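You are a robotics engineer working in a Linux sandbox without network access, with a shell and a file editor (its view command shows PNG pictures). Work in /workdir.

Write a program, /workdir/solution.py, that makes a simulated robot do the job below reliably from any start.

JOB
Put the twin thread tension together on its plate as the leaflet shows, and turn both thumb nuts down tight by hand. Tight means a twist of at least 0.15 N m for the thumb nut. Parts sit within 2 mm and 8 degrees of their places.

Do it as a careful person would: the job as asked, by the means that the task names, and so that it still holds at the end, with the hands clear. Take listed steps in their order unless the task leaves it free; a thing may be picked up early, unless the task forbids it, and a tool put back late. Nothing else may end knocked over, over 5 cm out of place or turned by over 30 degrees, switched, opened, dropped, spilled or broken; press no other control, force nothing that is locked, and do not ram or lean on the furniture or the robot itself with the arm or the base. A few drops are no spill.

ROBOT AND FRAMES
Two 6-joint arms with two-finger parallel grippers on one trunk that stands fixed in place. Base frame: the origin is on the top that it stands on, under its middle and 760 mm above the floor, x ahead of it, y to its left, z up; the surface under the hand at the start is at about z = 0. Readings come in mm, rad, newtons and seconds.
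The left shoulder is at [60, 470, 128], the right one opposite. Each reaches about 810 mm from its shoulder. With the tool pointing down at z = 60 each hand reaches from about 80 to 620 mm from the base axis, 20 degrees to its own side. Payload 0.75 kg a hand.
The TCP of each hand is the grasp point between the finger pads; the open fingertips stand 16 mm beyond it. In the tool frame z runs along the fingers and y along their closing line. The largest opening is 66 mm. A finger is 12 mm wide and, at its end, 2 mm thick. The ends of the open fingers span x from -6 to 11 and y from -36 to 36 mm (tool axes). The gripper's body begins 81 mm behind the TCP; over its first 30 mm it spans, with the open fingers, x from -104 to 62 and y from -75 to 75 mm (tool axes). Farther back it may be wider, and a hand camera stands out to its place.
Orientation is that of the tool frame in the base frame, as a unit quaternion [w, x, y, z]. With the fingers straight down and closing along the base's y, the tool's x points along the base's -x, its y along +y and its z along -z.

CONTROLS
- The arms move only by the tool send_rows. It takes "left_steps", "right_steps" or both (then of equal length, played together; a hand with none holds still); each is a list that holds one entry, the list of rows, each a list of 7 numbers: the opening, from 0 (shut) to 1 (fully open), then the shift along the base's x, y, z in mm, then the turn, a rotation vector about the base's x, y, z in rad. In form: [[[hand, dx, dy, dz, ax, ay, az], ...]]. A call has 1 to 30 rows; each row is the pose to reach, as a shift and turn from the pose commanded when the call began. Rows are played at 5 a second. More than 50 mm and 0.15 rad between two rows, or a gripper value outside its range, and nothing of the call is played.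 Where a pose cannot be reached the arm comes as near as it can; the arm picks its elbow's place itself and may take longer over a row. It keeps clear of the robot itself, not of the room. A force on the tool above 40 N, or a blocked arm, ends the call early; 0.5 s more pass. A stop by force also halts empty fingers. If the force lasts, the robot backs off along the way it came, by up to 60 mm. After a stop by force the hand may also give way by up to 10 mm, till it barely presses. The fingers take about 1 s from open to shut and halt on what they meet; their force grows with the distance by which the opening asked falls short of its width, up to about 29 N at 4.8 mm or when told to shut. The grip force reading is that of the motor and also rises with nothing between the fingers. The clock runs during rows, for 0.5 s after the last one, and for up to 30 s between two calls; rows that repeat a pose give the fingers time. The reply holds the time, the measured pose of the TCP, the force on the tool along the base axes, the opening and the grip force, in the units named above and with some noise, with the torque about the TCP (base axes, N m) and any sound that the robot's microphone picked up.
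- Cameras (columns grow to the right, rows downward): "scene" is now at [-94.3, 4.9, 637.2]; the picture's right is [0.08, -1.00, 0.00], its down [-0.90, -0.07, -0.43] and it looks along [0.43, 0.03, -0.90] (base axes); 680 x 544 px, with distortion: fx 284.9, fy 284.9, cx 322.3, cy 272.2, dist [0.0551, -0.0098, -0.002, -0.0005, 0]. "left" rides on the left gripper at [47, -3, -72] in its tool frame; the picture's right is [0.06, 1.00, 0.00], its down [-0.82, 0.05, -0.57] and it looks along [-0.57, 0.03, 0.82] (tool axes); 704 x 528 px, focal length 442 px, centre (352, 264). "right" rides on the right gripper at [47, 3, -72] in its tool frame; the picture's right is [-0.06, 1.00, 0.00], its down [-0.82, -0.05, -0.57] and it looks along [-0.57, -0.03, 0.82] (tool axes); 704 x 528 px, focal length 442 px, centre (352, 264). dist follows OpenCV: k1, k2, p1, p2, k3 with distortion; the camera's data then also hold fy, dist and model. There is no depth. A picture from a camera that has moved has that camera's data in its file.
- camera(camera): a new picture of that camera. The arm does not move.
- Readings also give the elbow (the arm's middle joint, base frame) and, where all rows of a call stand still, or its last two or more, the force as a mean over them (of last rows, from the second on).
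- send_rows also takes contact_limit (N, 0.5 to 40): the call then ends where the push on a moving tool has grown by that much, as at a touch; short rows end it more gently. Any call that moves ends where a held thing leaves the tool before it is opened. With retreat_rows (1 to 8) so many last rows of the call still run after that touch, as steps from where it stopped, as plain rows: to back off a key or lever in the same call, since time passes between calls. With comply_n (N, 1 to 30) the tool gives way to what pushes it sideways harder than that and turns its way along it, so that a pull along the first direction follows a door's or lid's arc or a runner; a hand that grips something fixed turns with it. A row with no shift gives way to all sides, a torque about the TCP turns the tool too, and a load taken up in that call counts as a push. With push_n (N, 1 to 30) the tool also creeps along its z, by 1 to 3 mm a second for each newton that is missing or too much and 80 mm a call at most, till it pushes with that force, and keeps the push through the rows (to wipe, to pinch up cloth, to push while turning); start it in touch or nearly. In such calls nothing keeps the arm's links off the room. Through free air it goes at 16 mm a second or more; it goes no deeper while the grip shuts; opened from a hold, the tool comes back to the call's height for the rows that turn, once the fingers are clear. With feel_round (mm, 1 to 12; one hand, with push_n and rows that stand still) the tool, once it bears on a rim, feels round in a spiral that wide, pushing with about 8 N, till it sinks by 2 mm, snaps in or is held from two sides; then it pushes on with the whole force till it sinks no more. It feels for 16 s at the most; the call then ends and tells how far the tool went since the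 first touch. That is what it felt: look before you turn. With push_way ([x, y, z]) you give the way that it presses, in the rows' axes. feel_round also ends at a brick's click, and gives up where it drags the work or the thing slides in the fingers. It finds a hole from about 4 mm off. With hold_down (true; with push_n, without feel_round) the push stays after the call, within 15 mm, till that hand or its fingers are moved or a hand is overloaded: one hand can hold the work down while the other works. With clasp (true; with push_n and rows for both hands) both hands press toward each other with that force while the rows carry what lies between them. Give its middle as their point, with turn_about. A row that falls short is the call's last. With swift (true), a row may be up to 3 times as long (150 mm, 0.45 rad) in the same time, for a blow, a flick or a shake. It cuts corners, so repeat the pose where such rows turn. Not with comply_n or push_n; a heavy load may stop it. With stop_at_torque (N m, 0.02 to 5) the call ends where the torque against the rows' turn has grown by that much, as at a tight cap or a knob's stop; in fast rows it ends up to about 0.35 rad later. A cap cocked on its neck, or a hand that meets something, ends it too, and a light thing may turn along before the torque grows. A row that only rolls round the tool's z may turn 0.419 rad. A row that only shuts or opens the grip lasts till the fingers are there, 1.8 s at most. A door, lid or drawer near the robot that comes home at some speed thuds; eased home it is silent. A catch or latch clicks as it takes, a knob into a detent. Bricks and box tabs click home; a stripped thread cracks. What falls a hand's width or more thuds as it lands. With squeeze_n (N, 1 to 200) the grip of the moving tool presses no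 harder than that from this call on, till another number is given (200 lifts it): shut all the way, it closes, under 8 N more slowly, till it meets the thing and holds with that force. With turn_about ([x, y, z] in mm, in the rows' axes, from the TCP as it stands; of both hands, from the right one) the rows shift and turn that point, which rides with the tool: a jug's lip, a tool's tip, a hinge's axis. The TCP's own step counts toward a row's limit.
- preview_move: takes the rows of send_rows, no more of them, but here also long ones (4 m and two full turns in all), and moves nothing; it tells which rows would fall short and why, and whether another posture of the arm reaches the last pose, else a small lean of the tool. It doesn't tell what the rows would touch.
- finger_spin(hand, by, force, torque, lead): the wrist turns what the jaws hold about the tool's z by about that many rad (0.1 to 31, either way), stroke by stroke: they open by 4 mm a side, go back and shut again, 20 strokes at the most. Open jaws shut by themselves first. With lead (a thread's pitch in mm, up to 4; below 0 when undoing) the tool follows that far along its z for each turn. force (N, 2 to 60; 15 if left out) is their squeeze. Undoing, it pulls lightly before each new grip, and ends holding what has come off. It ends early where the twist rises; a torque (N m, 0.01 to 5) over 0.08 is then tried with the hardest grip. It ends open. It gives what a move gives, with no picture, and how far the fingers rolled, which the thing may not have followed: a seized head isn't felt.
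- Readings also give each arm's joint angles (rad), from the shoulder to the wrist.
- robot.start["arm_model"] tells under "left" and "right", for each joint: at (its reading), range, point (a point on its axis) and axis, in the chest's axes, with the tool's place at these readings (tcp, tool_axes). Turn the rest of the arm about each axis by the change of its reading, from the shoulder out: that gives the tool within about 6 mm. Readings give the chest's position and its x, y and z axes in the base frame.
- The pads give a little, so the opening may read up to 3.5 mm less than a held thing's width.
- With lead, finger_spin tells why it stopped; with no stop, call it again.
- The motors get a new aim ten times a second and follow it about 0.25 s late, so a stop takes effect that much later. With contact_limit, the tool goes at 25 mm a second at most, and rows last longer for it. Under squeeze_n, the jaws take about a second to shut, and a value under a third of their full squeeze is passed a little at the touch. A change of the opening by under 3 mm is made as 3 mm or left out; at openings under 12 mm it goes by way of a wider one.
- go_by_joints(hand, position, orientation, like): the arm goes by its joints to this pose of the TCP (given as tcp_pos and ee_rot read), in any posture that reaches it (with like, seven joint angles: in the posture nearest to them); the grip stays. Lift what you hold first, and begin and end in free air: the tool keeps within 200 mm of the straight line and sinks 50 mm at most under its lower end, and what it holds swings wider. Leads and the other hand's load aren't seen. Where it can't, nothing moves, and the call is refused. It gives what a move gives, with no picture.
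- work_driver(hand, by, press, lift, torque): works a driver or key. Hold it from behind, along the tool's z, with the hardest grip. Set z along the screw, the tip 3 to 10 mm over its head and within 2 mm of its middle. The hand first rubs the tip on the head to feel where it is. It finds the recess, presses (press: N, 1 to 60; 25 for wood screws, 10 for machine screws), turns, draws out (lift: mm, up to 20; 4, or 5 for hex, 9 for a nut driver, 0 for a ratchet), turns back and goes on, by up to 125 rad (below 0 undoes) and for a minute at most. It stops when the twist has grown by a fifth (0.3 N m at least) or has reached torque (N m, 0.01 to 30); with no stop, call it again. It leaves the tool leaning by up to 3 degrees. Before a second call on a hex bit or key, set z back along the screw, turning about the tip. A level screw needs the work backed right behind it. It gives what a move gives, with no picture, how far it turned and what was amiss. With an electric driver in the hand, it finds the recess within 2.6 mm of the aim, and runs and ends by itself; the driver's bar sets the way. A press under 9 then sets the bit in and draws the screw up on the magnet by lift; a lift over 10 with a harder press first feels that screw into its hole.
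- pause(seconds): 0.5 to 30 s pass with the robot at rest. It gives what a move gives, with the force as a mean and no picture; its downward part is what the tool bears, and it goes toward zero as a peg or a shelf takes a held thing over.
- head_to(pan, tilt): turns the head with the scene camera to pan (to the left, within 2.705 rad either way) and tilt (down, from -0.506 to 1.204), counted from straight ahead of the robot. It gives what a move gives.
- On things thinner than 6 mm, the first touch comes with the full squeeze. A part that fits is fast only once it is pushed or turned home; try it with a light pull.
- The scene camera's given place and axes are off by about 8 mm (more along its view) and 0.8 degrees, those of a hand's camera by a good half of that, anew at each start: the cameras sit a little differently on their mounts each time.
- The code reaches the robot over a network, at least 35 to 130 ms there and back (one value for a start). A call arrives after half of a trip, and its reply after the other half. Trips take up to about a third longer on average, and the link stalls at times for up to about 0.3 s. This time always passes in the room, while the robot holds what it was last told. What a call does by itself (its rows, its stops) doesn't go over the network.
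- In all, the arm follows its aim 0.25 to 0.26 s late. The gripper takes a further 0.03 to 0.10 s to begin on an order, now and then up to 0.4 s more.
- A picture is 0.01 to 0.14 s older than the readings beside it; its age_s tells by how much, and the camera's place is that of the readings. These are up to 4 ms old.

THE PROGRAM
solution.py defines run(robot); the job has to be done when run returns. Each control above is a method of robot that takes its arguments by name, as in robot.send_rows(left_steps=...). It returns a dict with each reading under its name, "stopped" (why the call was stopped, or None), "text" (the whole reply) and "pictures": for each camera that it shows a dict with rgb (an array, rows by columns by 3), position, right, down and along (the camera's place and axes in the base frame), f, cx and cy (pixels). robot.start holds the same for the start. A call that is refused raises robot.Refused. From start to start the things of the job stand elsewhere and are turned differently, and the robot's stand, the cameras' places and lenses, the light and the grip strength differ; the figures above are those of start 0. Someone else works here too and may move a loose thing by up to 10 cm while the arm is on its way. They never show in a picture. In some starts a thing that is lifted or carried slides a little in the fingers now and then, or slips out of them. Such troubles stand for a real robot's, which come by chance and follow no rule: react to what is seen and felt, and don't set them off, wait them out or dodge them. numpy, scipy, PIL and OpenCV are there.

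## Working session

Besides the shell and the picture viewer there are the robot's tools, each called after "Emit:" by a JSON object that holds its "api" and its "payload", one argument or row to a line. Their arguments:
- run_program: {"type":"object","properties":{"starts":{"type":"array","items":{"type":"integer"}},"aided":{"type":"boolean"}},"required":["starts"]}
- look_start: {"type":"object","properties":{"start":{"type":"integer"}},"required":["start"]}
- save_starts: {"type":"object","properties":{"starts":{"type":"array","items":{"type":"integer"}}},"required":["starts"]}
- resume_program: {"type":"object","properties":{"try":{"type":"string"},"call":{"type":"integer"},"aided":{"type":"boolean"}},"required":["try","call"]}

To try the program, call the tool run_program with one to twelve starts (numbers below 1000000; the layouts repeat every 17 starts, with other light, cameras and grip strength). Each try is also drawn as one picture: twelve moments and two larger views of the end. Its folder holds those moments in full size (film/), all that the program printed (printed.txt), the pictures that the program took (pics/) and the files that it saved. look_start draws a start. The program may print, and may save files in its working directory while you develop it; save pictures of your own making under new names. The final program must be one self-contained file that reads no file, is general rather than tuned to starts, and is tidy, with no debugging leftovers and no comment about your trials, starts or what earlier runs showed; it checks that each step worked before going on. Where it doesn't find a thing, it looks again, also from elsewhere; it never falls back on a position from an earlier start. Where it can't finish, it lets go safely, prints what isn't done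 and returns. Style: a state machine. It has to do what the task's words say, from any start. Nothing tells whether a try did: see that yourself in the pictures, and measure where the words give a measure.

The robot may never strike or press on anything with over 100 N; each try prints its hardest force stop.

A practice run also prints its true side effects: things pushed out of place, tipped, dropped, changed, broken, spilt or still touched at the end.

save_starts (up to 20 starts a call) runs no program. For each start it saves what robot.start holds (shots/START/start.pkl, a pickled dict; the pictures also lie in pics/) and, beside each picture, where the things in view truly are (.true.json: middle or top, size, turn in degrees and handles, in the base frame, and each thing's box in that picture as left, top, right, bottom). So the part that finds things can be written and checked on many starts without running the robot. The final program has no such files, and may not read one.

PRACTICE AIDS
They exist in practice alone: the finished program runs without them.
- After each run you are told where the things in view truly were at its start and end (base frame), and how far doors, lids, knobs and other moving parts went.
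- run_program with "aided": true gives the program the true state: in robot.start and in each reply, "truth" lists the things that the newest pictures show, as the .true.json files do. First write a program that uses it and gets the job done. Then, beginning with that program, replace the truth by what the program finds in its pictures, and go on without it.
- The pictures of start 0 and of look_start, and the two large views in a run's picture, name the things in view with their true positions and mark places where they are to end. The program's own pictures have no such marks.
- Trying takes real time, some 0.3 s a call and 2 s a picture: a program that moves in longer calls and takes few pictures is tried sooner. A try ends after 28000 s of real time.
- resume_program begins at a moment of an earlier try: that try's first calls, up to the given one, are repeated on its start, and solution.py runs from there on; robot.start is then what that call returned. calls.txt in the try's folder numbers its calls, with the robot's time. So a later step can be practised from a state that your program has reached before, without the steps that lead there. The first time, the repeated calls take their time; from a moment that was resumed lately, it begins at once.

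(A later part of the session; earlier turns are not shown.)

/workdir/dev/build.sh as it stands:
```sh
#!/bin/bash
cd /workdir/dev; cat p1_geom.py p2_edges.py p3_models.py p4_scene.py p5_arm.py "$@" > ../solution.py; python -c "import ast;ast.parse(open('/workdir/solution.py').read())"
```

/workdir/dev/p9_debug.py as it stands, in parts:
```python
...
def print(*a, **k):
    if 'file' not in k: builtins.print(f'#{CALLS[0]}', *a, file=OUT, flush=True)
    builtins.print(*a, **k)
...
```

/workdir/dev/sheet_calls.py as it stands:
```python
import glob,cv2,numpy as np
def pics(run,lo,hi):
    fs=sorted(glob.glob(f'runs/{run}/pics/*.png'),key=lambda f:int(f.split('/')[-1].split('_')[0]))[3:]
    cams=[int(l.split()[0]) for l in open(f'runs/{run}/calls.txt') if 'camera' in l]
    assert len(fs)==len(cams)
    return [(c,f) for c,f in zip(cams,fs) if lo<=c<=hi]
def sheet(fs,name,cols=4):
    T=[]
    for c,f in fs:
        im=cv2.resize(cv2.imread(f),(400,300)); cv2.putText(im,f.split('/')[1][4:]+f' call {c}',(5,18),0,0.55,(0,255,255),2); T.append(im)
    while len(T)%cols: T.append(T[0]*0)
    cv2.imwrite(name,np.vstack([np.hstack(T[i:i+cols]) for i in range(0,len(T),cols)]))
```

Emit:
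{"api": "run_program", "payload": {
  "starts": [3,6,7,8],
  "aided": true
}}

```text
start 3: the program ran to its end; ended at 1223 s after 1239 calls; force stops 0; side effects: none; picture: runs/046_start3/film.png
truly, at the start (base frame, mm): felt pad middle [216.0, 261.0, 24.0], turned -90.0 degrees; tension disc middle [216.0, 331.0, 24.0], turned -90.0 degrees; tension disc middle [286.0, 260.0, 24.0], turned -90.0 degrees; tension spring middle [286.0, 330.0, 33.0], turned -90.0 degrees; felt pad middle [287.0, -158.0, 24.0], turned -101.0 degrees; tension disc middle [232.0, -75.0, 24.0], turned -101.0 degrees; tension disc middle [301.0, -89.0, 24.0], turned -101.0 degrees; tension spring middle [218.0, -144.0, 33.0], turned -101.0 degrees; thumb nut middle [305.0, 90.0, 8.0], turned -7.0 degrees; thumb nut middle [142.0, -218.0, 8.0], turned 68.0 degrees; peg board middle [260.0, -117.0, 14.0], turned -101.0 degrees; peg board middle [251.0, 295.0, 14.0], turned -90.0 degrees; leaflet middle [496.0, 93.0, 133.0], turned -96.0 degrees
truly, at the end (base frame, mm): felt pad middle [231.0, 116.0, 48.0], turned 46.0 degrees; tension disc middle [230.0, 116.0, 56.0], turned -79.0 degrees; tension disc middle [230.0, 116.0, 52.0], turned 5.0 degrees; tension spring middle [230.0, 116.0, 69.0], turned -21.0 degrees; felt pad middle [230.0, 44.0, 48.0], turned 163.0 degrees; tension disc middle [230.0, 44.0, 56.0], turned 127.0 degrees; tension disc middle [230.0, 44.0, 52.0], turned 163.0 degrees; tension spring middle [230.0, 43.0, 69.0], turned 168.0 degrees; thumb nut middle [230.0, 116.0, 93.0], turned -11.0 degrees; thumb nut middle [230.0, 44.0, 93.0], turned -10.0 degrees; peg board middle [252.0, 295.0, 14.0], turned -90.0 degrees; large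 red heel lift middle [187.0, -580.0, 23.0], turned -90.0 degrees; leaflet middle [399.0, -590.0, 133.0], turned -90.0 degrees; peg board middle [260.0, -116.0, 14.0], turned -101.0 degrees; large brown heel lift middle [185.0, -670.0, 23.0], turned -90.0 degrees; lift board middle [188.0, -670.0, 10.0], turned -90.0 degrees
left felt pad: PUT at r=131 lean 0.2 [172. 403.   0.]
right felt pad: PUT at r=144 lean 0 [ 123. -340.    0.]
left tension disc: PUT at r=139 lean 0.2 [155. 369.   0.]
right tension disc: PUT at r=133 lean 0.2 [ 168. -393.    0.]
right tension spring: PUT at r=136 lean 0.2 [ 118. -347.    0.]
right thumb nut: PUT at r=139 lean 0.2 [ 115. -342.    0.]
Done: the nuts are tight at 0.00 and 0.00 N m.
cpu 478 calls 1239

start 6: the program ran to its end; ended at 1178 s after 1018 calls; force stops 0; side effects: none; picture: runs/046_start6/film.png
truly, at the start (base frame, mm): felt pad middle [92.0, 172.0, 24.0], turned -81.0 degrees; tension disc middle [81.0, 241.0, 24.0], turned -81.0 degrees; tension disc middle [162.0, 183.0, 24.0], turned -81.0 degrees; tension spring middle [150.0, 252.0, 33.0], turned -81.0 degrees; felt pad middle [218.0, -216.0, 24.0], turned -81.0 degrees; tension disc middle [138.0, -158.0, 24.0], turned -81.0 degrees; tension disc middle [207.0, -147.0, 24.0], turned -81.0 degrees; tension spring middle [149.0, -227.0, 33.0], turned -81.0 degrees; thumb nut middle [288.0, 151.0, 8.0], turned -94.0 degrees; thumb nut middle [305.0, -343.0, 8.0], turned 73.0 degrees; leaflet middle [451.0, -21.0, 133.0], turned -97.0 degrees; peg board middle [121.0, 212.0, 14.0], turned -81.0 degrees; peg board middle [178.0, -187.0, 14.0], turned -81.0 degrees
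truly, at the end (base frame, mm): felt pad middle [230.0, 66.0, 48.0], turned 45.0 degrees; tension disc middle [230.0, 66.0, 56.0], turned 65.0 degrees; tension disc middle [230.0, 66.0, 52.0], turned -45.0 degrees; tension spring middle [194.0, 266.0, 11.0], turned -111.0 degrees; felt pad middle [230.0, -6.0, 48.0], turned -138.0 degrees; tension disc middle [230.0, -6.0, 56.0], turned 132.0 degrees; tension disc middle [230.0, -6.0, 52.0], turned -138.0 degrees; tension spring middle [230.0, -6.0, 69.0], turned -176.0 degrees; thumb nut middle [230.0, 66.0, 93.0], turned -15.0 degrees; thumb nut middle [230.0, -6.0, 93.0], turned -16.0 degrees; peg board middle [121.0, 212.0, 14.0], turned -81.0 degrees; peg board middle [178.0, -187.0, 14.0], turned -81.0 degrees; large red heel lift middle [187.0, -630.0, 23.0], turned -90.0 degrees; leaflet middle [399.0, -640.0, 133.0], turned -90.0 degrees; large brown heel lift middle [185.0, -720.0, 23.0], turned -90.0 degrees; lift board middle [188.0, -720.0, 10.0], turned -90.0 degrees
right felt pad: PUT at r=132 lean 0.2 [ 163. -388.    0.]
left tension disc: PUT at r=137 lean 0 [123. 348.   0.]
left tension spring: PUT at r=125 lean 0.2 [161. 396.   0.]
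left tension spring: the left arm was stopped: out of reach
left tension spring: it is not to be found
left tension spring: it is not to be found
FAILED left tension spring
left thumb nut: PUT at r=126 lean 0.2 [156. 389.   0.]
Done: the nuts are tight at 0.00 and 0.00 N m.
cpu 502 calls 1018

start 7: the program ran to its end; ended at 972 s after 1211 calls; force stops 1, the hardest at 40 N; side effects: none; picture: runs/046_start7/film.png
truly, at the start (base frame, mm): felt pad middle [155.0, 216.0, 24.0], turned -85.0 degrees; tension disc middle [149.0, 286.0, 24.0], turned -85.0 degrees; tension disc middle [225.0, 222.0, 24.0], turned -85.0 degrees; tension spring middle [219.0, 291.0, 33.0], turned -85.0 degrees; felt pad middle [262.0, -271.0, 24.0], turned -113.0 degrees; tension disc middle [225.0, -179.0, 24.0], turned -113.0 degrees; tension disc middle [289.0, -206.0, 24.0], turned -113.0 degrees; tension spring middle [198.0, -244.0, 33.0], turned -113.0 degrees; thumb nut middle [29.0, 294.0, 8.0], turned 90.0 degrees; thumb nut middle [89.0, -217.0, 8.0], turned -49.0 degrees; leaflet middle [479.0, 141.0, 133.0], turned -84.0 degrees; peg board middle [243.0, -225.0, 14.0], turned -113.0 degrees; peg board middle [187.0, 254.0, 14.0], turned -85.0 degrees
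truly, at the end (base frame, mm): felt pad middle [230.0, 66.0, 48.0], turned 42.0 degrees; tension disc middle [230.0, 66.0, 56.0], turned 34.0 degrees; tension disc middle [229.0, 66.0, 52.0], turned -5.0 degrees; tension spring middle [230.0, 66.0, 69.0], turned -3.0 degrees; felt pad middle [230.0, -6.0, 48.0], turned 163.0 degrees; tension disc middle [230.0, -6.0, 56.0], turned 135.0 degrees; tension disc middle [230.0, -6.0, 52.0], turned 157.0 degrees; tension spring middle [231.0, -6.0, 69.0], turned -177.0 degrees; thumb nut middle [230.0, 66.0, 93.0], turned -170.0 degrees; thumb nut middle [230.0, -6.0, 93.0], turned -135.0 degrees; peg board middle [186.0, 254.0, 14.0], turned -86.0 degrees; peg board middle [243.0, -225.0, 14.0], turned -113.0 degrees; large red heel lift middle [187.0, -630.0, 23.0], turned -90.0 degrees; leaflet middle [399.0, -640.0, 133.0], turned -90.0 degrees; leaflet middle [479.0, 141.0, 133.0], turned -84.0 degrees; lift board middle [188.0, -720.0, 10.0], turned -90.0 degrees
left tension spring: PUT at r=128 lean 0.3 [160. 390.   0.]
left tension spring: the left arm was stopped: out of reach
right thumb nut: the right arm was stopped: stopped in row 3 (right hand): the force on the tool passed its limit at 40 N (the readings are from after the stop); the commanded pose is now the measured one
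right thumb nut: it is not home
Done: the nuts are tight at 0.00 and 0.00 N m.
cpu 399 calls 1211

start 8: the program ran to its end; ended at 1348 s after 1108 calls; force stops 0; side effects: none; picture: runs/046_start8/film.png
truly, at the start (base frame, mm): felt pad middle [235.0, 109.0, 24.0], turned -73.0 degrees; tension disc middle [215.0, 176.0, 24.0], turned -73.0 degrees; tension disc middle [302.0, 130.0, 24.0], turned -73.0 degrees; tension spring middle [282.0, 197.0, 33.0], turned -73.0 degrees; felt pad middle [295.0, -336.0, 24.0], turned -86.0 degrees; tension disc middle [220.0, -271.0, 24.0], turned -86.0 degrees; tension disc middle [290.0, -266.0, 24.0], turned -86.0 degrees; tension spring middle [225.0, -340.0, 33.0], turned -86.0 degrees; thumb nut middle [220.0, 267.0, 8.0], turned 21.0 degrees; thumb nut middle [50.0, -341.0, 8.0], turned 36.0 degrees; leaflet middle [475.0, -107.0, 133.0], turned -84.0 degrees; peg board middle [259.0, 153.0, 14.0], turned -73.0 degrees; peg board middle [257.0, -303.0, 14.0], turned -86.0 degrees
truly, at the end (base frame, mm): felt pad middle [280.0, -34.0, 48.0], turned 40.0 degrees; tension disc middle [281.0, -34.0, 56.0], turned 39.0 degrees; tension disc middle [280.0, -34.0, 52.0], turned 40.0 degrees; tension spring middle [280.0, -34.0, 69.0], turned -5.0 degrees; felt pad middle [280.0, -106.0, 48.0], turned 168.0 degrees; tension disc middle [280.0, -106.0, 56.0], turned -128.0 degrees; tension disc middle [281.0, -106.0, 52.0], turned 139.0 degrees; tension spring middle [201.0, -159.0, 11.0], turned -40.0 degrees; thumb nut middle [280.0, -34.0, 93.0], turned 75.0 degrees; thumb nut middle [280.0, -106.0, 93.0], turned -29.0 degrees; peg board middle [258.0, -303.0, 14.0], turned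 -86.0 degrees; peg board middle [259.0, 153.0, 14.0], turned -73.0 degrees; leaflet middle [475.0, -107.0, 133.0], turned -84.0 degrees; large red heel lift middle [237.0, -730.0, 23.0], turned -90.0 degrees; leaflet middle [449.0, -740.0, 133.0], turned -90.0 degrees
left tension disc: PUT at r=143 lean 0 [105. 334.   0.]
left tension disc: the left arm was stopped: stopped in row 5 (left hand): the held thing left the tool; the commanded pose is now the measured one
right tension spring: PUT at r=124 lean 0.3 [ 134. -370.    0.]
right tension spring: it did not go onto the stud
right tension spring: it did not go onto the stud
right tension spring: it is set down to be taken anew
right tension spring: it is not where it was expected
FAILED right tension spring
left thumb nut: PUT at r=144 lean 0 [123. 341.   0.]
right thumb nut: PUT at r=126 lean 0.2 [ 102. -351.    0.]
right thumb nut: it is set down to be taken anew
Done: the nuts are tight at 0.00 and 0.00 N m.
cpu 576 calls 1108
```

```bash
cd /workdir; f(){ sed 's/  */ /g; s/\[ /[/g; s/; the commanded pose is now the measured one//' | cut -c1-175; }; echo START7; n=$(grep -n "passed its limit" runs/046_start7/trace.txt | grep -v '!!' | head -1 | cut -d: -f1); sed -n "$((n-16)),$((n+1))p" runs/046_start7/trace.txt | f; echo START6; n=$(grep -n "stopped: out of reach" runs/046_start6/trace.txt | head -1 | cut -d: -f1); sed -n "$((n-14)),$((n+7))p" runs/046_start6/trace.txt | f; sed -n "$((n+7)),$((n+90))p" runs/046_start6/trace.txt | grep -E "RECOG|spring:" | f
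```

```text
START7
 #1194 OFFSET [-0.27 1.03 28.26] tilt [0.07 -0.09] grip [3.62 -0.06 17.82] [0.13 0.34]
== #1194 right thumb nut thread t=943.9
 #1195 r move n=4 daim [-1 11 71 -5 -69 -9] dq [0 5 63 -5 -71 -2] lead [-3 -2 -4 1 1 -4] at [240. -10.8 111.8] F [0.1 3.5 4.8] w 27.1 err [0.6 -0.01 -0.33]
 #1196 fit outline 0.90/54 at [236.21 -11. 94.13] moved [-0.2 0.01 0.19] tilt [0.2 0.88] 1
 #1196 fit plate_outline 0.91/64 at [235.38 23.47 -1.99] moved [0. 0.16 -0.26] tilt [0.11 1.11] 1
 #1196 OFFSET [0.41 -0.32 7.04] tilt [0.09 -0.23] grip [3.82 -0.05 17.63] [-0.24 0.32]
 #1197 r nudge n=2 daim [0 7 0 0 0 0] dq [-2 11 3 2 -2 -3] lead [-1 -6 -7 -1 3 -2] at [240.4 -11.4 105.5] F [-3.4 -5.6 0.5] w 27.1 err 
 #1198 fit outline 0.87/52 at [236.43 -11.8 88.02] moved [-0.06 0.02 0.07] tilt [0.66 1.39] 2
 #1198 fit plate_outline 0.92/63 at [235.09 23.67 -2.36] moved [-0.28 0.2 -0.36] tilt [0.21 1.06] 1
 #1198 OFFSET [0.72 -1.14 1.3 ] tilt [0.44 0.32] grip [3.88 -0.03 17.56] [-0.35 0.25]
 #1199 r nudge n=2 daim [7 0 0 0 -11 0] dq [2 1 1 -1 -5 0] lead [3 -7 -7 0 -3 -2] at [239.9 -10.4 104.7] F [-2.2 -7. 0.5] w 27.1 err 
 #1200 fit outline 0.84/51 at [236.03 -10.78 87.03] moved [0.07 -0.02 -0.08] tilt [0.43 1.31] 1
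 #1200 fit plate_outline 0.92/65 at [235.27 24.03 -1.94] moved [0.18 0.36 0.42] tilt [0.27 0.98] 1
 #1200 OFFSET [0.18 -0.32 -0.04] tilt [0.16 0.34] grip [3.81 -0.05 17.64] [-0.24 0.29]
 #1201 !! stopped in row 3 (right hand): the force on the tool passed its limit at 40 N (the readings are from after the stop)
 #1201 r nudge n=2 daim [0 10 0 0 0 0] dq [0 4 2 -1 -2 -2] lead [0 0 0 0 0 0] at [240. -10.6 102.1] F [1.4 2.4 1.2] w 27.1 err 
#1201 right thumb nut: the right arm was stopped: stopped in row 3 (right hand): the force on the tool passed its limit at 40 N (the readings are from after the stop)
== #1201 right thumb nut retreat t=955.4
START6
 #780 fit outline 0.93/40 at [152.39 403.16 0.31] moved [-0.26 0.19 -0.74] tilt [-0.13 -0.2 ] 0
 #781 l move n=6 daim [0 77 99 -6 -176 1] dq [2 81 93 -4 -172 8] lead [3 2 5 0 -3 -2] at [161.1 397.5 18.1] F [1.9 0.3 7.1] w 39.8 err [1.13 -0.15 0.05]
 #782 fit outline 0.91/39 at [151.88 404.54 -0.04] moved [-0.51 1.38 -0.35] tilt [0.65 -2.58] 3
 #783 l nudge n=2 daim [-8 0 0 0 19 0] dq [1 1 3 -2 6 -1] lead [-5 2 2 2 10 -1] at [159.4 399. 18.1] F [1.3 -2.1 1.7] w 39.8 err 
 #784 l nudge n=2 daim [0 39 0 0 0 0] dq [-3 26 0 3 5 -4] lead [-2 15 2 -1 6 3] at [156.2 401.1 15.3] F [-1.3 -0.8 10.5] w 39.8 err 
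 #785 l move n=3 daim [-2 -49 14 3 -41 -11] dq [-7 -21 12 3 -15 -12] lead [3 -13 3 -1 -20 4] at [156.4 401.5 15.2] F [1.7 -3.7 19.3] w 39.5 err [-1.99 1.76 1.3 ]
 #786 l ease n=1 daim [-3 13 -8 1 21 -4] dq [2 1 0 -1 0 3] lead [-2 -1 -4 1 0 -3] at [156.4 401.5 15.2] F [-4.2 2.8 10.5] w 39.5 err 
 #787 l ease n=1 daim [2 1 0 -1 0 3] dq [0 0 0 0 0 0] lead [0 0 -5 0 1 0] at [156.4 401.5 15.2] F [-5.9 2.3 9. ] w 39.5 err 
 #788 l set_f n=1 daim [0 0 0 0 0 0] dq [-2 2 -1 0 1 -2] lead [2 -2 -4 0 0 2] at [156.5 401.8 15.2] F [-5.7 4. 7.7] w 22.8 err 
 #789 fit outline 0.81/37 at [152.41 405.61 1.23] moved [0.53 1.07 1.27] tilt [0.55 -2.48] 3
 #790 l move n=6 daim [0 -87 -36 0 109 0] dq [3 -62 -27 0 90 4] lead [0 -26 -13 1 18 -2] at [157. 401.1 32.5] F [4.6 -2.4 -18.7] w 22.1 err [0.56 -0.72 -2.67]
== #790 left tension spring bring t=676.6
 #791 !! left hand out of reach, approached as far as the arm can: row 2 (row 2: the arm would meet the robot's body; short by 16.0 mm and 0.0 rad)
 #791 l move n=20 daim [426 676 -1212 313 344 1009] dq [-2 -22 -15 -5 32 -1] lead [0 0 0 0 0 0] at [159.3 400.8 39.5] F [5.4 -2.5 -16.1] w 21.4 err [-65.96 334.74 -88.35]
#791 left tension spring: the left arm was stopped: out of reach
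== #791 left tension spring retreat t=677.6
 #792 !! stopped in row 4 (left hand): the held thing left the tool
 #792 l move n=9 daim [0 -229 -210 3 419 -6] dq [7 -94 -56 7 142 0] lead [0 0 0 0 0 0] at [159.3 398.3 70.1] F [1.5 -0.2 1.1] w 0.0 err [-0.08 -2.46 -61.92]
 #793 go_by_joints 
== #793 left tension spring park t=680.5
 #794 l move n=12 daim [-63 -89 -241 -4 -61 570] dq [-62 -91 -240 3 -50 564] lead [2 -15 -18 -6 -3 7] at [218.6 369.9 199.2] F [1.2 -0.5 -5. ] w 65.7 err [-1.44 -0.12 -0.85]
== #794 left tension spring survey t=683.7
 #801 RECOGNISE near [188.63 260.47 0. ] None
 #804 RECOGNISE near [148.63 252.47 0. ] None
 #807 RECOGNISE near [152.46 404.56 0. ] None
#807 left tension spring: it is not to be found
 #819 RECOGNISE near [188.63 262.47 0. ] None
 #822 RECOGNISE near [146.63 248.47 0. ] None
 #825 RECOGNISE near [18.63 350.47 0. ] None
 #828 RECOGNISE near [152.63 440.47 0. ] None
 #831 RECOGNISE near [152.46 404.56 0. ] None
 #834 RECOGNISE near [92.46 404.56 0. ] None
 #837 RECOGNISE near [152.46 344.56 0. ] None
 #840 RECOGNISE near [212.46 404.56 0. ] None
 #843 RECOGNISE near [92.46 344.56 0. ] None
 #846 RECOGNISE near [212.46 344.56 0. ] None
#846 left tension spring: it is not to be found
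```

```bash
cd /workdir; python - <<'E'
import sys; sys.path.insert(0,'dev')
from sheet_calls import *
a=pics('046_start6',780,822); print([c for c,f in a])
b=pics('046_start8',0,2000)
sheet(a[:12],'dev/v2.png')
E
f(){ sed 's/  */ /g; s/\[ /[/g; s/; the commanded pose is now the measured one//' | cut -c1-150; }; n=$(grep -n "right tension spring: PUT" runs/046_start8/trace.txt | head -1 | cut -d: -f1); m=$(grep -n "FAILED" runs/046_start8/trace.txt | head -1 | cut -d: -f1); sed -n "$n,${m}p" runs/046_start8/trace.txt | grep -E "^==.*(take|bring|set_down)|OFFSET|spring:|REACH.*lean 0.[1-9]|RECOG|fit outline 0.[0-5]" | f | head -60
```

```text
[780, 782, 789, 796, 798, 801, 804, 807, 814, 816, 819, 822]
#476 right tension spring: PUT at r=124 lean 0.3 [134. -370. 0.]
 #488 RECOGNISE near [242.42 -350.84 0. ] None
 #494 RECOGNISE near [138.42 -358.84 0. ] (array([137.97, -368.47, -0.03]), array([0., 0., 1.]))
== #494 right tension spring take t=692.5
 #648 REACH [137.97 -368.47 1.97] yaw 1.22 lean 0.35
== #659 right tension spring bring t=742.8
 #661 OFFSET [-3.45 0.18 29.88] tilt [9.05 -5.87] grip [7.1 1.96 17.52] [11.45 -4.67]
 #663 OFFSET [1.03 0.03 6.78] tilt [0.2 -0.38] grip [6.92 2.18 17.66] [11.59 -5.15]
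 #665 OFFSET [-0.78 -1.5 5.48] tilt [0.27 0.28] grip [6.82 2.15 17.76] [11.73 -5.14]
 #667 OFFSET [-2.3 -1.39 4.34] tilt [2.72 2.92] grip [8.04 1.27 17.49] [9.21 -2.66]
 #669 OFFSET [-3.13 -0.42 5.47] tilt [5.27 3.38] grip [9.57 1.15 16.39] [6.49 -2.08]
 #671 OFFSET [1.89 2.1 4.36] tilt [2.43 1.82] grip [7.41 1.19 16.73] [9.24 -2.52]
 #673 OFFSET [-2.01 -0.94 7.69] tilt [9.01 5.06] grip [11.26 0.46 14.24] [2.79 -0.08]
 #675 OFFSET [-0.42 -0.21 6.97] tilt [7.78 4.45] grip [10.24 0.59 14.51] [3.92 -0.42]
 #677 OFFSET [-0.68 -1.02 8.13] tilt [9.35 7.28] grip [11.2 -0.61 13.5 ] [2.22 2.51]
#677 right tension spring: it did not go onto the stud
== #679 right tension spring bring t=776.9
 #681 OFFSET [2.71 1.94 13.19] tilt [-1.8 -1.8] grip [7.89 0.47 16.78] [4.46 -0.8 ]
 #683 OFFSET [5.11 0.58 3.79] tilt [-7.36 1.13] grip [2.76 -0.29 20.13] [11.82 0.7 ]
#683 right tension spring: it did not go onto the stud
== #685 right tension spring set_down t=785.8
 #686 REACH [144.42 -210.84 10. ] yaw 1.26 lean 0.20
#690 right tension spring: it is set down to be taken anew
 #702 RECOGNISE near [242.42 -350.84 0. ] None
 #708 RECOGNISE near [144.42 -204.84 0. ] (array([145.82, -208.42, -0.36]), array([0., 0., 1.]))
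== #708 right tension spring take t=861.3
 #711 fit outline 0.01/1 at [144.7 -206.84 -0.03] moved [-1.12 1.58 0.33] tilt [-0.22 0.21] 0
#711 right tension spring: it is not where it was expected
```

View /workdir/dev/v2.png

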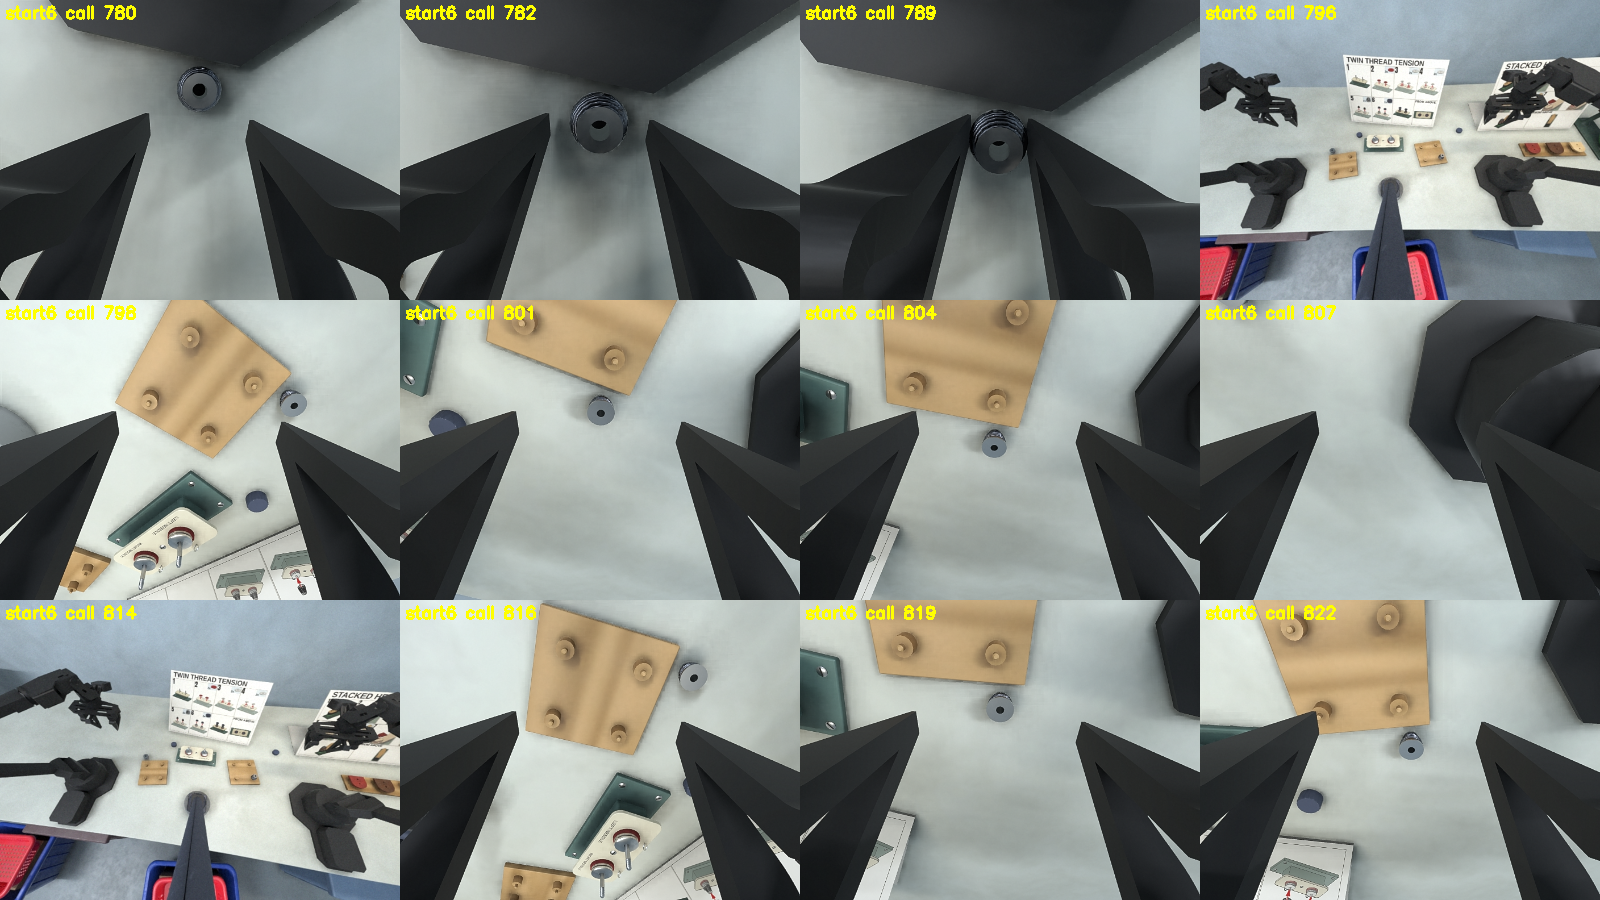

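```bash
cd /workdir; sed -n 1,132p dev/p3_models.py; cat dev/t_rec.py dev/t_found.py | head -70
```

```text
# ---------------------------------------------------------------- the shapes of things (mm)

ANY, DARK, RED, BLUE = (0, 0, 0), (-0.33, -0.33, -0.33), (0.2, -1, 0), (-0.6, -0.5, 0.2)
CREAM, GREEN, WOOD, STEEL = (0.9, 0.3, -0.5), (-0.7, -0.2, 0), (0.7, 0, -0.9), (-0.9, -0.3, 0.6)

SLAB_TOP, THREAD_START, STUD_TIP, STUD_RADIUS, STUD_APART = 45.8, 76.3, 88.4, 2.95, 72
PEG_SEAT, PEG_APART, HOLE_RADIUS = 22, 70, 3.5
FINGERTIP, PINCH_X, FULL_OPENING = 16, 3.4, 66

Kind = namedtuple('Kind', 'name radius height waist')
PAD, DISC = Kind('felt pad', 17, 4, 2), Kind('tension disc', 15, 4, 2)
SPRING, NUT = Kind('tension spring', 12, 22, 2), Kind('thumb nut', 14.5, 15, 7.5)
LEAFLET_ORDER = (PAD, DISC, DISC, SPRING, NUT)
PEGS = [np.array([x * PEG_APART / 2, y * PEG_APART / 2, PEG_SEAT]) for x in (1, -1) for y in (1, -1)]


def stud_foot(side):
    return np.array([0, side * STUD_APART / 2, SLAB_TOP])


def near_arc(centre, radius, eye, count=48):
    """The half of a level rim that is seen over its own wall."""
    rim = edge_circle(centre, radius, ANY, count)
    return rim[faces_eye(rim, eye) > 0.15]


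def nut_outline(eye, foot):
    """The nut is a cap: its top is plain, and its underside has a chamfer and the hole."""
    top, body = foot + NUT.height * Z, ((14.5, 10.7), (13, 15))
    if unit(eye - foot)[2] < -0.2:
        return np.vstack([edge_lathe(foot, ((13.2, 0), (14.4, 1.5), *body), eye, BLUE, 64),
                          near_arc(foot, 13.2, eye, 64), edge_circle(foot, 3.2, ANY, 32)])
    rows = edge_lathe(foot, ((14.4, 0), *body), eye, BLUE, 64)
    return np.vstack([rows, near_arc(top, 13.15, eye, 64)]) if unit(eye - top)[2] > 0.4 else rows


def part_outline(kind, eye, foot=np.zeros(3)):
    """The edges of a part whose axis runs along z and whose underside has its middle at foot."""
    if kind is NUT:
        return nut_outline(eye, foot)
    top = foot + kind.height * Z
    above, below = unit(eye - top)[2] > 0.4, unit(eye - foot)[2] < -0.4
    if kind is PAD:
        rows = [edge_lathe(foot, ((kind.radius, 0), (kind.radius, kind.height)), eye, RED)]
    elif kind is DISC:
        rows = [edge_circle(top - 0.9 * Z, kind.radius, ANY), near_arc(foot + 0.55 * Z, kind.radius, eye)]
    elif above:
        rows = [edge_circle(top, 8.05, ANY, 40), near_arc(top - 1.7 * Z, 8.05, eye, 40),
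                near_arc(foot + 1.6 * Z, kind.radius, eye), near_arc(foot, kind.radius, eye)]
    else:
        rows = [edge_lathe(foot, ((12, 0), (12, 1.6), (8.05, 20.3), (8.05, 22)), eye, ANY),
                near_arc(foot, kind.radius, eye)]
        if not below:
            rows.append(near_arc(top - 1.7 * Z, 8.05, eye, 40))
    if above or below:
        rows.append(edge_circle(top if above else foot, HOLE_RADIUS, ANY, 16))
    return np.vstack(rows)


def attitudes(kind):
    """The ways in which a part may come to rest: upright, aslant, on its side or upside down."""
    tilts = [(0, 1), (0.4, 5)] + {SPRING: [(1.8, 14)], NUT: [(1.57, 12), (2.6, 6), (math.pi, 1)]}.get(kind, [])
    return [turn(Z * 2 * math.pi * k / count) @ turn(Y * angle) for angle, count in tilts for k in range(count)]


def part_hull(kind):
    ring = edge_circle(np.zeros(3), kind.radius, ANY, 16)[:, :3]
    return np.vstack([ring, ring * (0.7 if kind is SPRING else 1) + kind.height * Z])


def lowest(kind, pose):
    return carry(pose, part_hull(kind))[:, 2].min()


def find_coils(shot, pose, reach):
    """Slides a spring over the picture to where its coils show; gives the match and the pose."""
    hull = carry(pose, part_hull(SPRING))
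    ends = np.split(hull, 2)
    nearer_end = min(ends, key=lambda ring: np.linalg.norm(ring.mean(axis=0) - shot.camera[:3, 3]))
    coils = shot.region(hull) & ~shot.region(nearer_end)
    around = shot.region(hull, 10) & ~coils
    if coils.sum() < 100:
        return 0, pose
    foot, top = shot.pixels(np.mean(ends, axis=1))
    u, v, width, height = cv2.boundingRect((coils | around).astype(np.uint8))
    kernel = (coils / coils.sum() - around / around.sum())[v:v + height, u:u + width]
    window = np.pad(shot.stripes(unit(top - foot)), reach)[v:v + height + 2 * reach, u:u + width + 2 * reach]
    _, match, _, at = cv2.minMaxLoc(cv2.matchTemplate(window, kernel.astype(np.float32), cv2.TM_CCORR))
    return match, shot.slid(pose, foot, np.subtract(at, reach))


def find_part(shot, kind, guess, reach=80):
    """The merit and the pose of the best match for a part near a guess; no match has merit 0."""
    outline, middle = partial(part_outline, kind), kind.height / 2 * Z
    if kind is not SPRING:
        fit = shot.fit(outline, guess, (15, 2, 0.08), middle, reach)
        return fit.score * fit.share * (fit.share > 0.75 and fit.score > 35), fit.pose
    match, guess = find_coils(shot, guess, reach)
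    if match < 0.22:
        return 0, guess
    fit = shot.fit(outline, guess, (1, 2, 0.08), middle)
    merit = fit.score * fit.share * match ** 2
    return merit * (fit.share > 0.55 and merit > 3.5), fit.pose


def unhidden(rows, eye, parts):
    """The edge points that none of these (kind, foot) parts hides."""
    for kind, foot in parts:
        rows = rows[~behind_post(rows[:, :3], eye, foot, kind.radius + 1.5, kind.height)]
    return rows


def board_outline(eye, parts=()):
    board = unhidden(edge_slab((62, 62), 1.51, 0, 8, eye, WOOD, 1.5, 3), eye, parts)
    return np.vstack([board] + [part_outline(kind, eye, foot) for kind, foot in parts])


def plate_outline(eye, parts=()):
    face = edge_slab((33.8, 74.85), 12.25, SLAB_TOP - 4.4, SLAB_TOP, eye, CREAM)
    below = np.abs(at_height(face[:, :3], eye, 8)[:, :2])
    face = face[(face[:, 2] > SLAB_TOP - 1) | (below < (38, 93)).all(axis=1)]
    base = edge_slab((39.7, 94.6), 1.51, 0, 8, eye, GREEN, 1.5, 3.5)
    base = base[(np.abs(at_height(base[:, :3], eye, SLAB_TOP)[:, :2]) > (36, 77)).any(axis=1)]
    rows = [face, base, edge_circle((0, 0, SLAB_TOP + 0.7), 4.5, STEEL, 20)]
    for side in (1, -1):
        axis = stud_foot(side) - SLAB_TOP * Z
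        shank = edge_lathe(axis, ((STUD_RADIUS, SLAB_TOP), (STUD_RADIUS, THREAD_START)), eye, DARK, 16)
        thread = edge_lathe(axis, ((STUD_RADIUS, THREAD_START), (STUD_RADIUS, STUD_TIP - 1.5)), eye, STEEL, 24)
        rows += [shank[shank[:, 2] < THREAD_START - 1], thread]
    return unhidden(np.vstack(rows), eye, parts)
import sys; sys.path.insert(0,'/workdir/dev')
from t_fit import *
np.set_printoptions(precision=2,suppress=True,linewidth=200)
def trial(run,call,kind,c,top=4):
    L=load_run(run); shot,eye=get_shot(L,call); mid=kind.height/2*Z; out=[]
    for k,axes in enumerate(attitudes(kind)):
        g=frame((*c[:2],0),axes)@frame(-mid); g=lifted(g,c[2]-lowest(kind,g))
        m,p=find_coils(shot,g,80) if kind is SPRING else (1,g)
        f=shot.fit(partial(part_outline,kind),p,(1,2,0.08),mid) if kind is SPRING else shot.fit(partial(part_outline,kind),p,(15,2,0.08),mid,80)
        out.append((f.score*f.share*m*m,k,m,f.share,f.score,carry(f.pose,mid),math.degrees(math.acos(f.pose[2,2]))))
    print(run,call)
    for o in [out[0]]+sorted(out,key=lambda o:-o[0])[:top]: print('   merit %.1f att %d match %.2f share %.2f score %.0f'%o[:5],o[5],round(o[6]))
if __name__=='__main__':
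    for run,calls,c in (('022_start5',(428,431),(120,204,3)),('022_start8',(291,294),(344,57,3))):
        for call in calls: trial(run,call,SPRING,c)
"""t_found.py run:call ... : the hover picture with the recognised pose and the next picture"""
import sys; sys.path.insert(0,'/workdir/dev')
from t_fit import *
def crop(L,call,kind,pose,c,txt,size=170,out=280):
    shot,_=get_shot(L,call); u,v=shot.pixels(np.array([c],float))[0]; k=out/size
    im=cv2.resize(cv2.getRectSubPix(image(L,call),(size,size),(float(u),float(v))),(out,out),interpolation=cv2.INTER_CUBIC)
    if pose is not None:
        for p in shot.lay(partial(part_outline,kind),pose)[1]: cv2.circle(im,tuple(np.round((p-(u,v)+size/2)*k).astype(int)),1,(0,255,0),-1)
    cv2.putText(im,txt,(2,14),0,0.5,(255,0,255),1); return im
def truth_at(L,call,kind):
    S=[s for s in L['scenes'] if s['call']<call]; first=[s['call']+2 for s in L['states'] if s['name']=='survey' and s['rest']['troubles']==0 and s['call']<call][-1]
    T=lambda s:[t for t in s['truth'] if t['name']==kind.name]
    B=T([s for s in S if s['call']==first][0]); new=[t for t in T(S[-1]) if min([np.linalg.norm(np.subtract(t['centre'],b['centre'])) for b in B]+[9])>2]
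    return new[0] if new else None
if __name__=='__main__':
  ims=[]
  for r in sorted(glob.glob('/workdir/runs/'+sys.argv[1])):
    L=load_run(r.split('/')[-1]); txt=open(r+'/trace.txt').read(); seen=set()
    for f in L.get('found',[]):
        if f['pose'] is None: continue
        kind=KINDS[f['kind']]; nxt=[s['call'] for s in L['shots'] if s['call']>f['call']][:3]
        bad=[c for c in nxt if re.search(f'^#{c} .*not where',txt,re.M)]
        t=truth_at(L,f['call'],kind)
        if not bad or t is None: continue
        key=(f['kind'],f['side'],sum(1 for x in seen if x[:2]==(f['kind'],f['side'])))
        if key[2]>=1: continue
        seen.add(key); mid=carry(f['pose'],kind.height/2*Z)
        print(r[-1],f['call'],bad[0],kind.name,t['centre'],t['tilt'],'found',mid,round(math.degrees(math.acos(f['pose'][2,2]))))
        ims+=[crop(L,f['call'],kind,f['pose'],mid,f"{r[-1]}#{f['call']}"),crop(L,bad[0],kind,f['pose'],mid,f"#{bad[0]}",300)]
  grid(ims,'/tmp/a.png',6)
```

```bash
cd /workdir; dev/build.sh p7_job.py; cp solution.py dev/solution_final4.py; md5sum solution.py; diff dev/solution_final3.py solution.py; python -m pyflakes solution.py 2>/dev/null; ls runs | sed 's/.*start//' | sort -n | uniq | tr '\n' ' '
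```

```text
77a48c435a7315c06367a830c2cd0f0e  solution.py
553c553
< SAFE_HEIGHT = 132
---
> SAFE_HEIGHT, TOUCH_FORCE = 132, 15
649a650
>         self.push = reply[self.name + '_wrist_force'][2]
735c736,737
<             if len(misses) > 3 and np.ptp(misses[-4:], axis=0).max() < 0.5:
---
>             stalled = len(misses) > 3 and np.ptp(misses[-4:], axis=0).max() < 0.5
>             if stalled or self.push > TOUCH_FORCE:
856a859
>     BASE_MARGINS = ((8, 2), (16, 8, 2), (24, 16, 8, 2))
933c936
<         behind the plate, or from x = clear_to."""
---
>         behind the plate, or from x = clear_to. New tries ask for other margins to the arm's base."""
947c950
<         for margin in (8, 2):
---
>         for margin in self.BASE_MARGINS[self.troubles % 3]:
0 1 2 3 4 5 6 7 8 9 10 11 12 13 14 15 16 17 18 19 20 21 22 23 24 25 26 27 28 29 30 31 32 33 34 35 36 37 38 39 40 41 42 43 44 45 46 47 48 49 50 51 52 53 54 55 56 57 58 59 60 61 62 63 64 65 66 67 68 69 70 71 72 73 74 75 76 77 78 79 80 81 82 83 84 85 86 87 88 89 90 91 92 93 94 95 96 97 98 99 100 101 119 120 121 122 123 124 125 126 128 129 130 131 132 133 134 135 136 137 138 139 140 141 142 143 145 146 147 148 149 150 151 152 153 178 
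```

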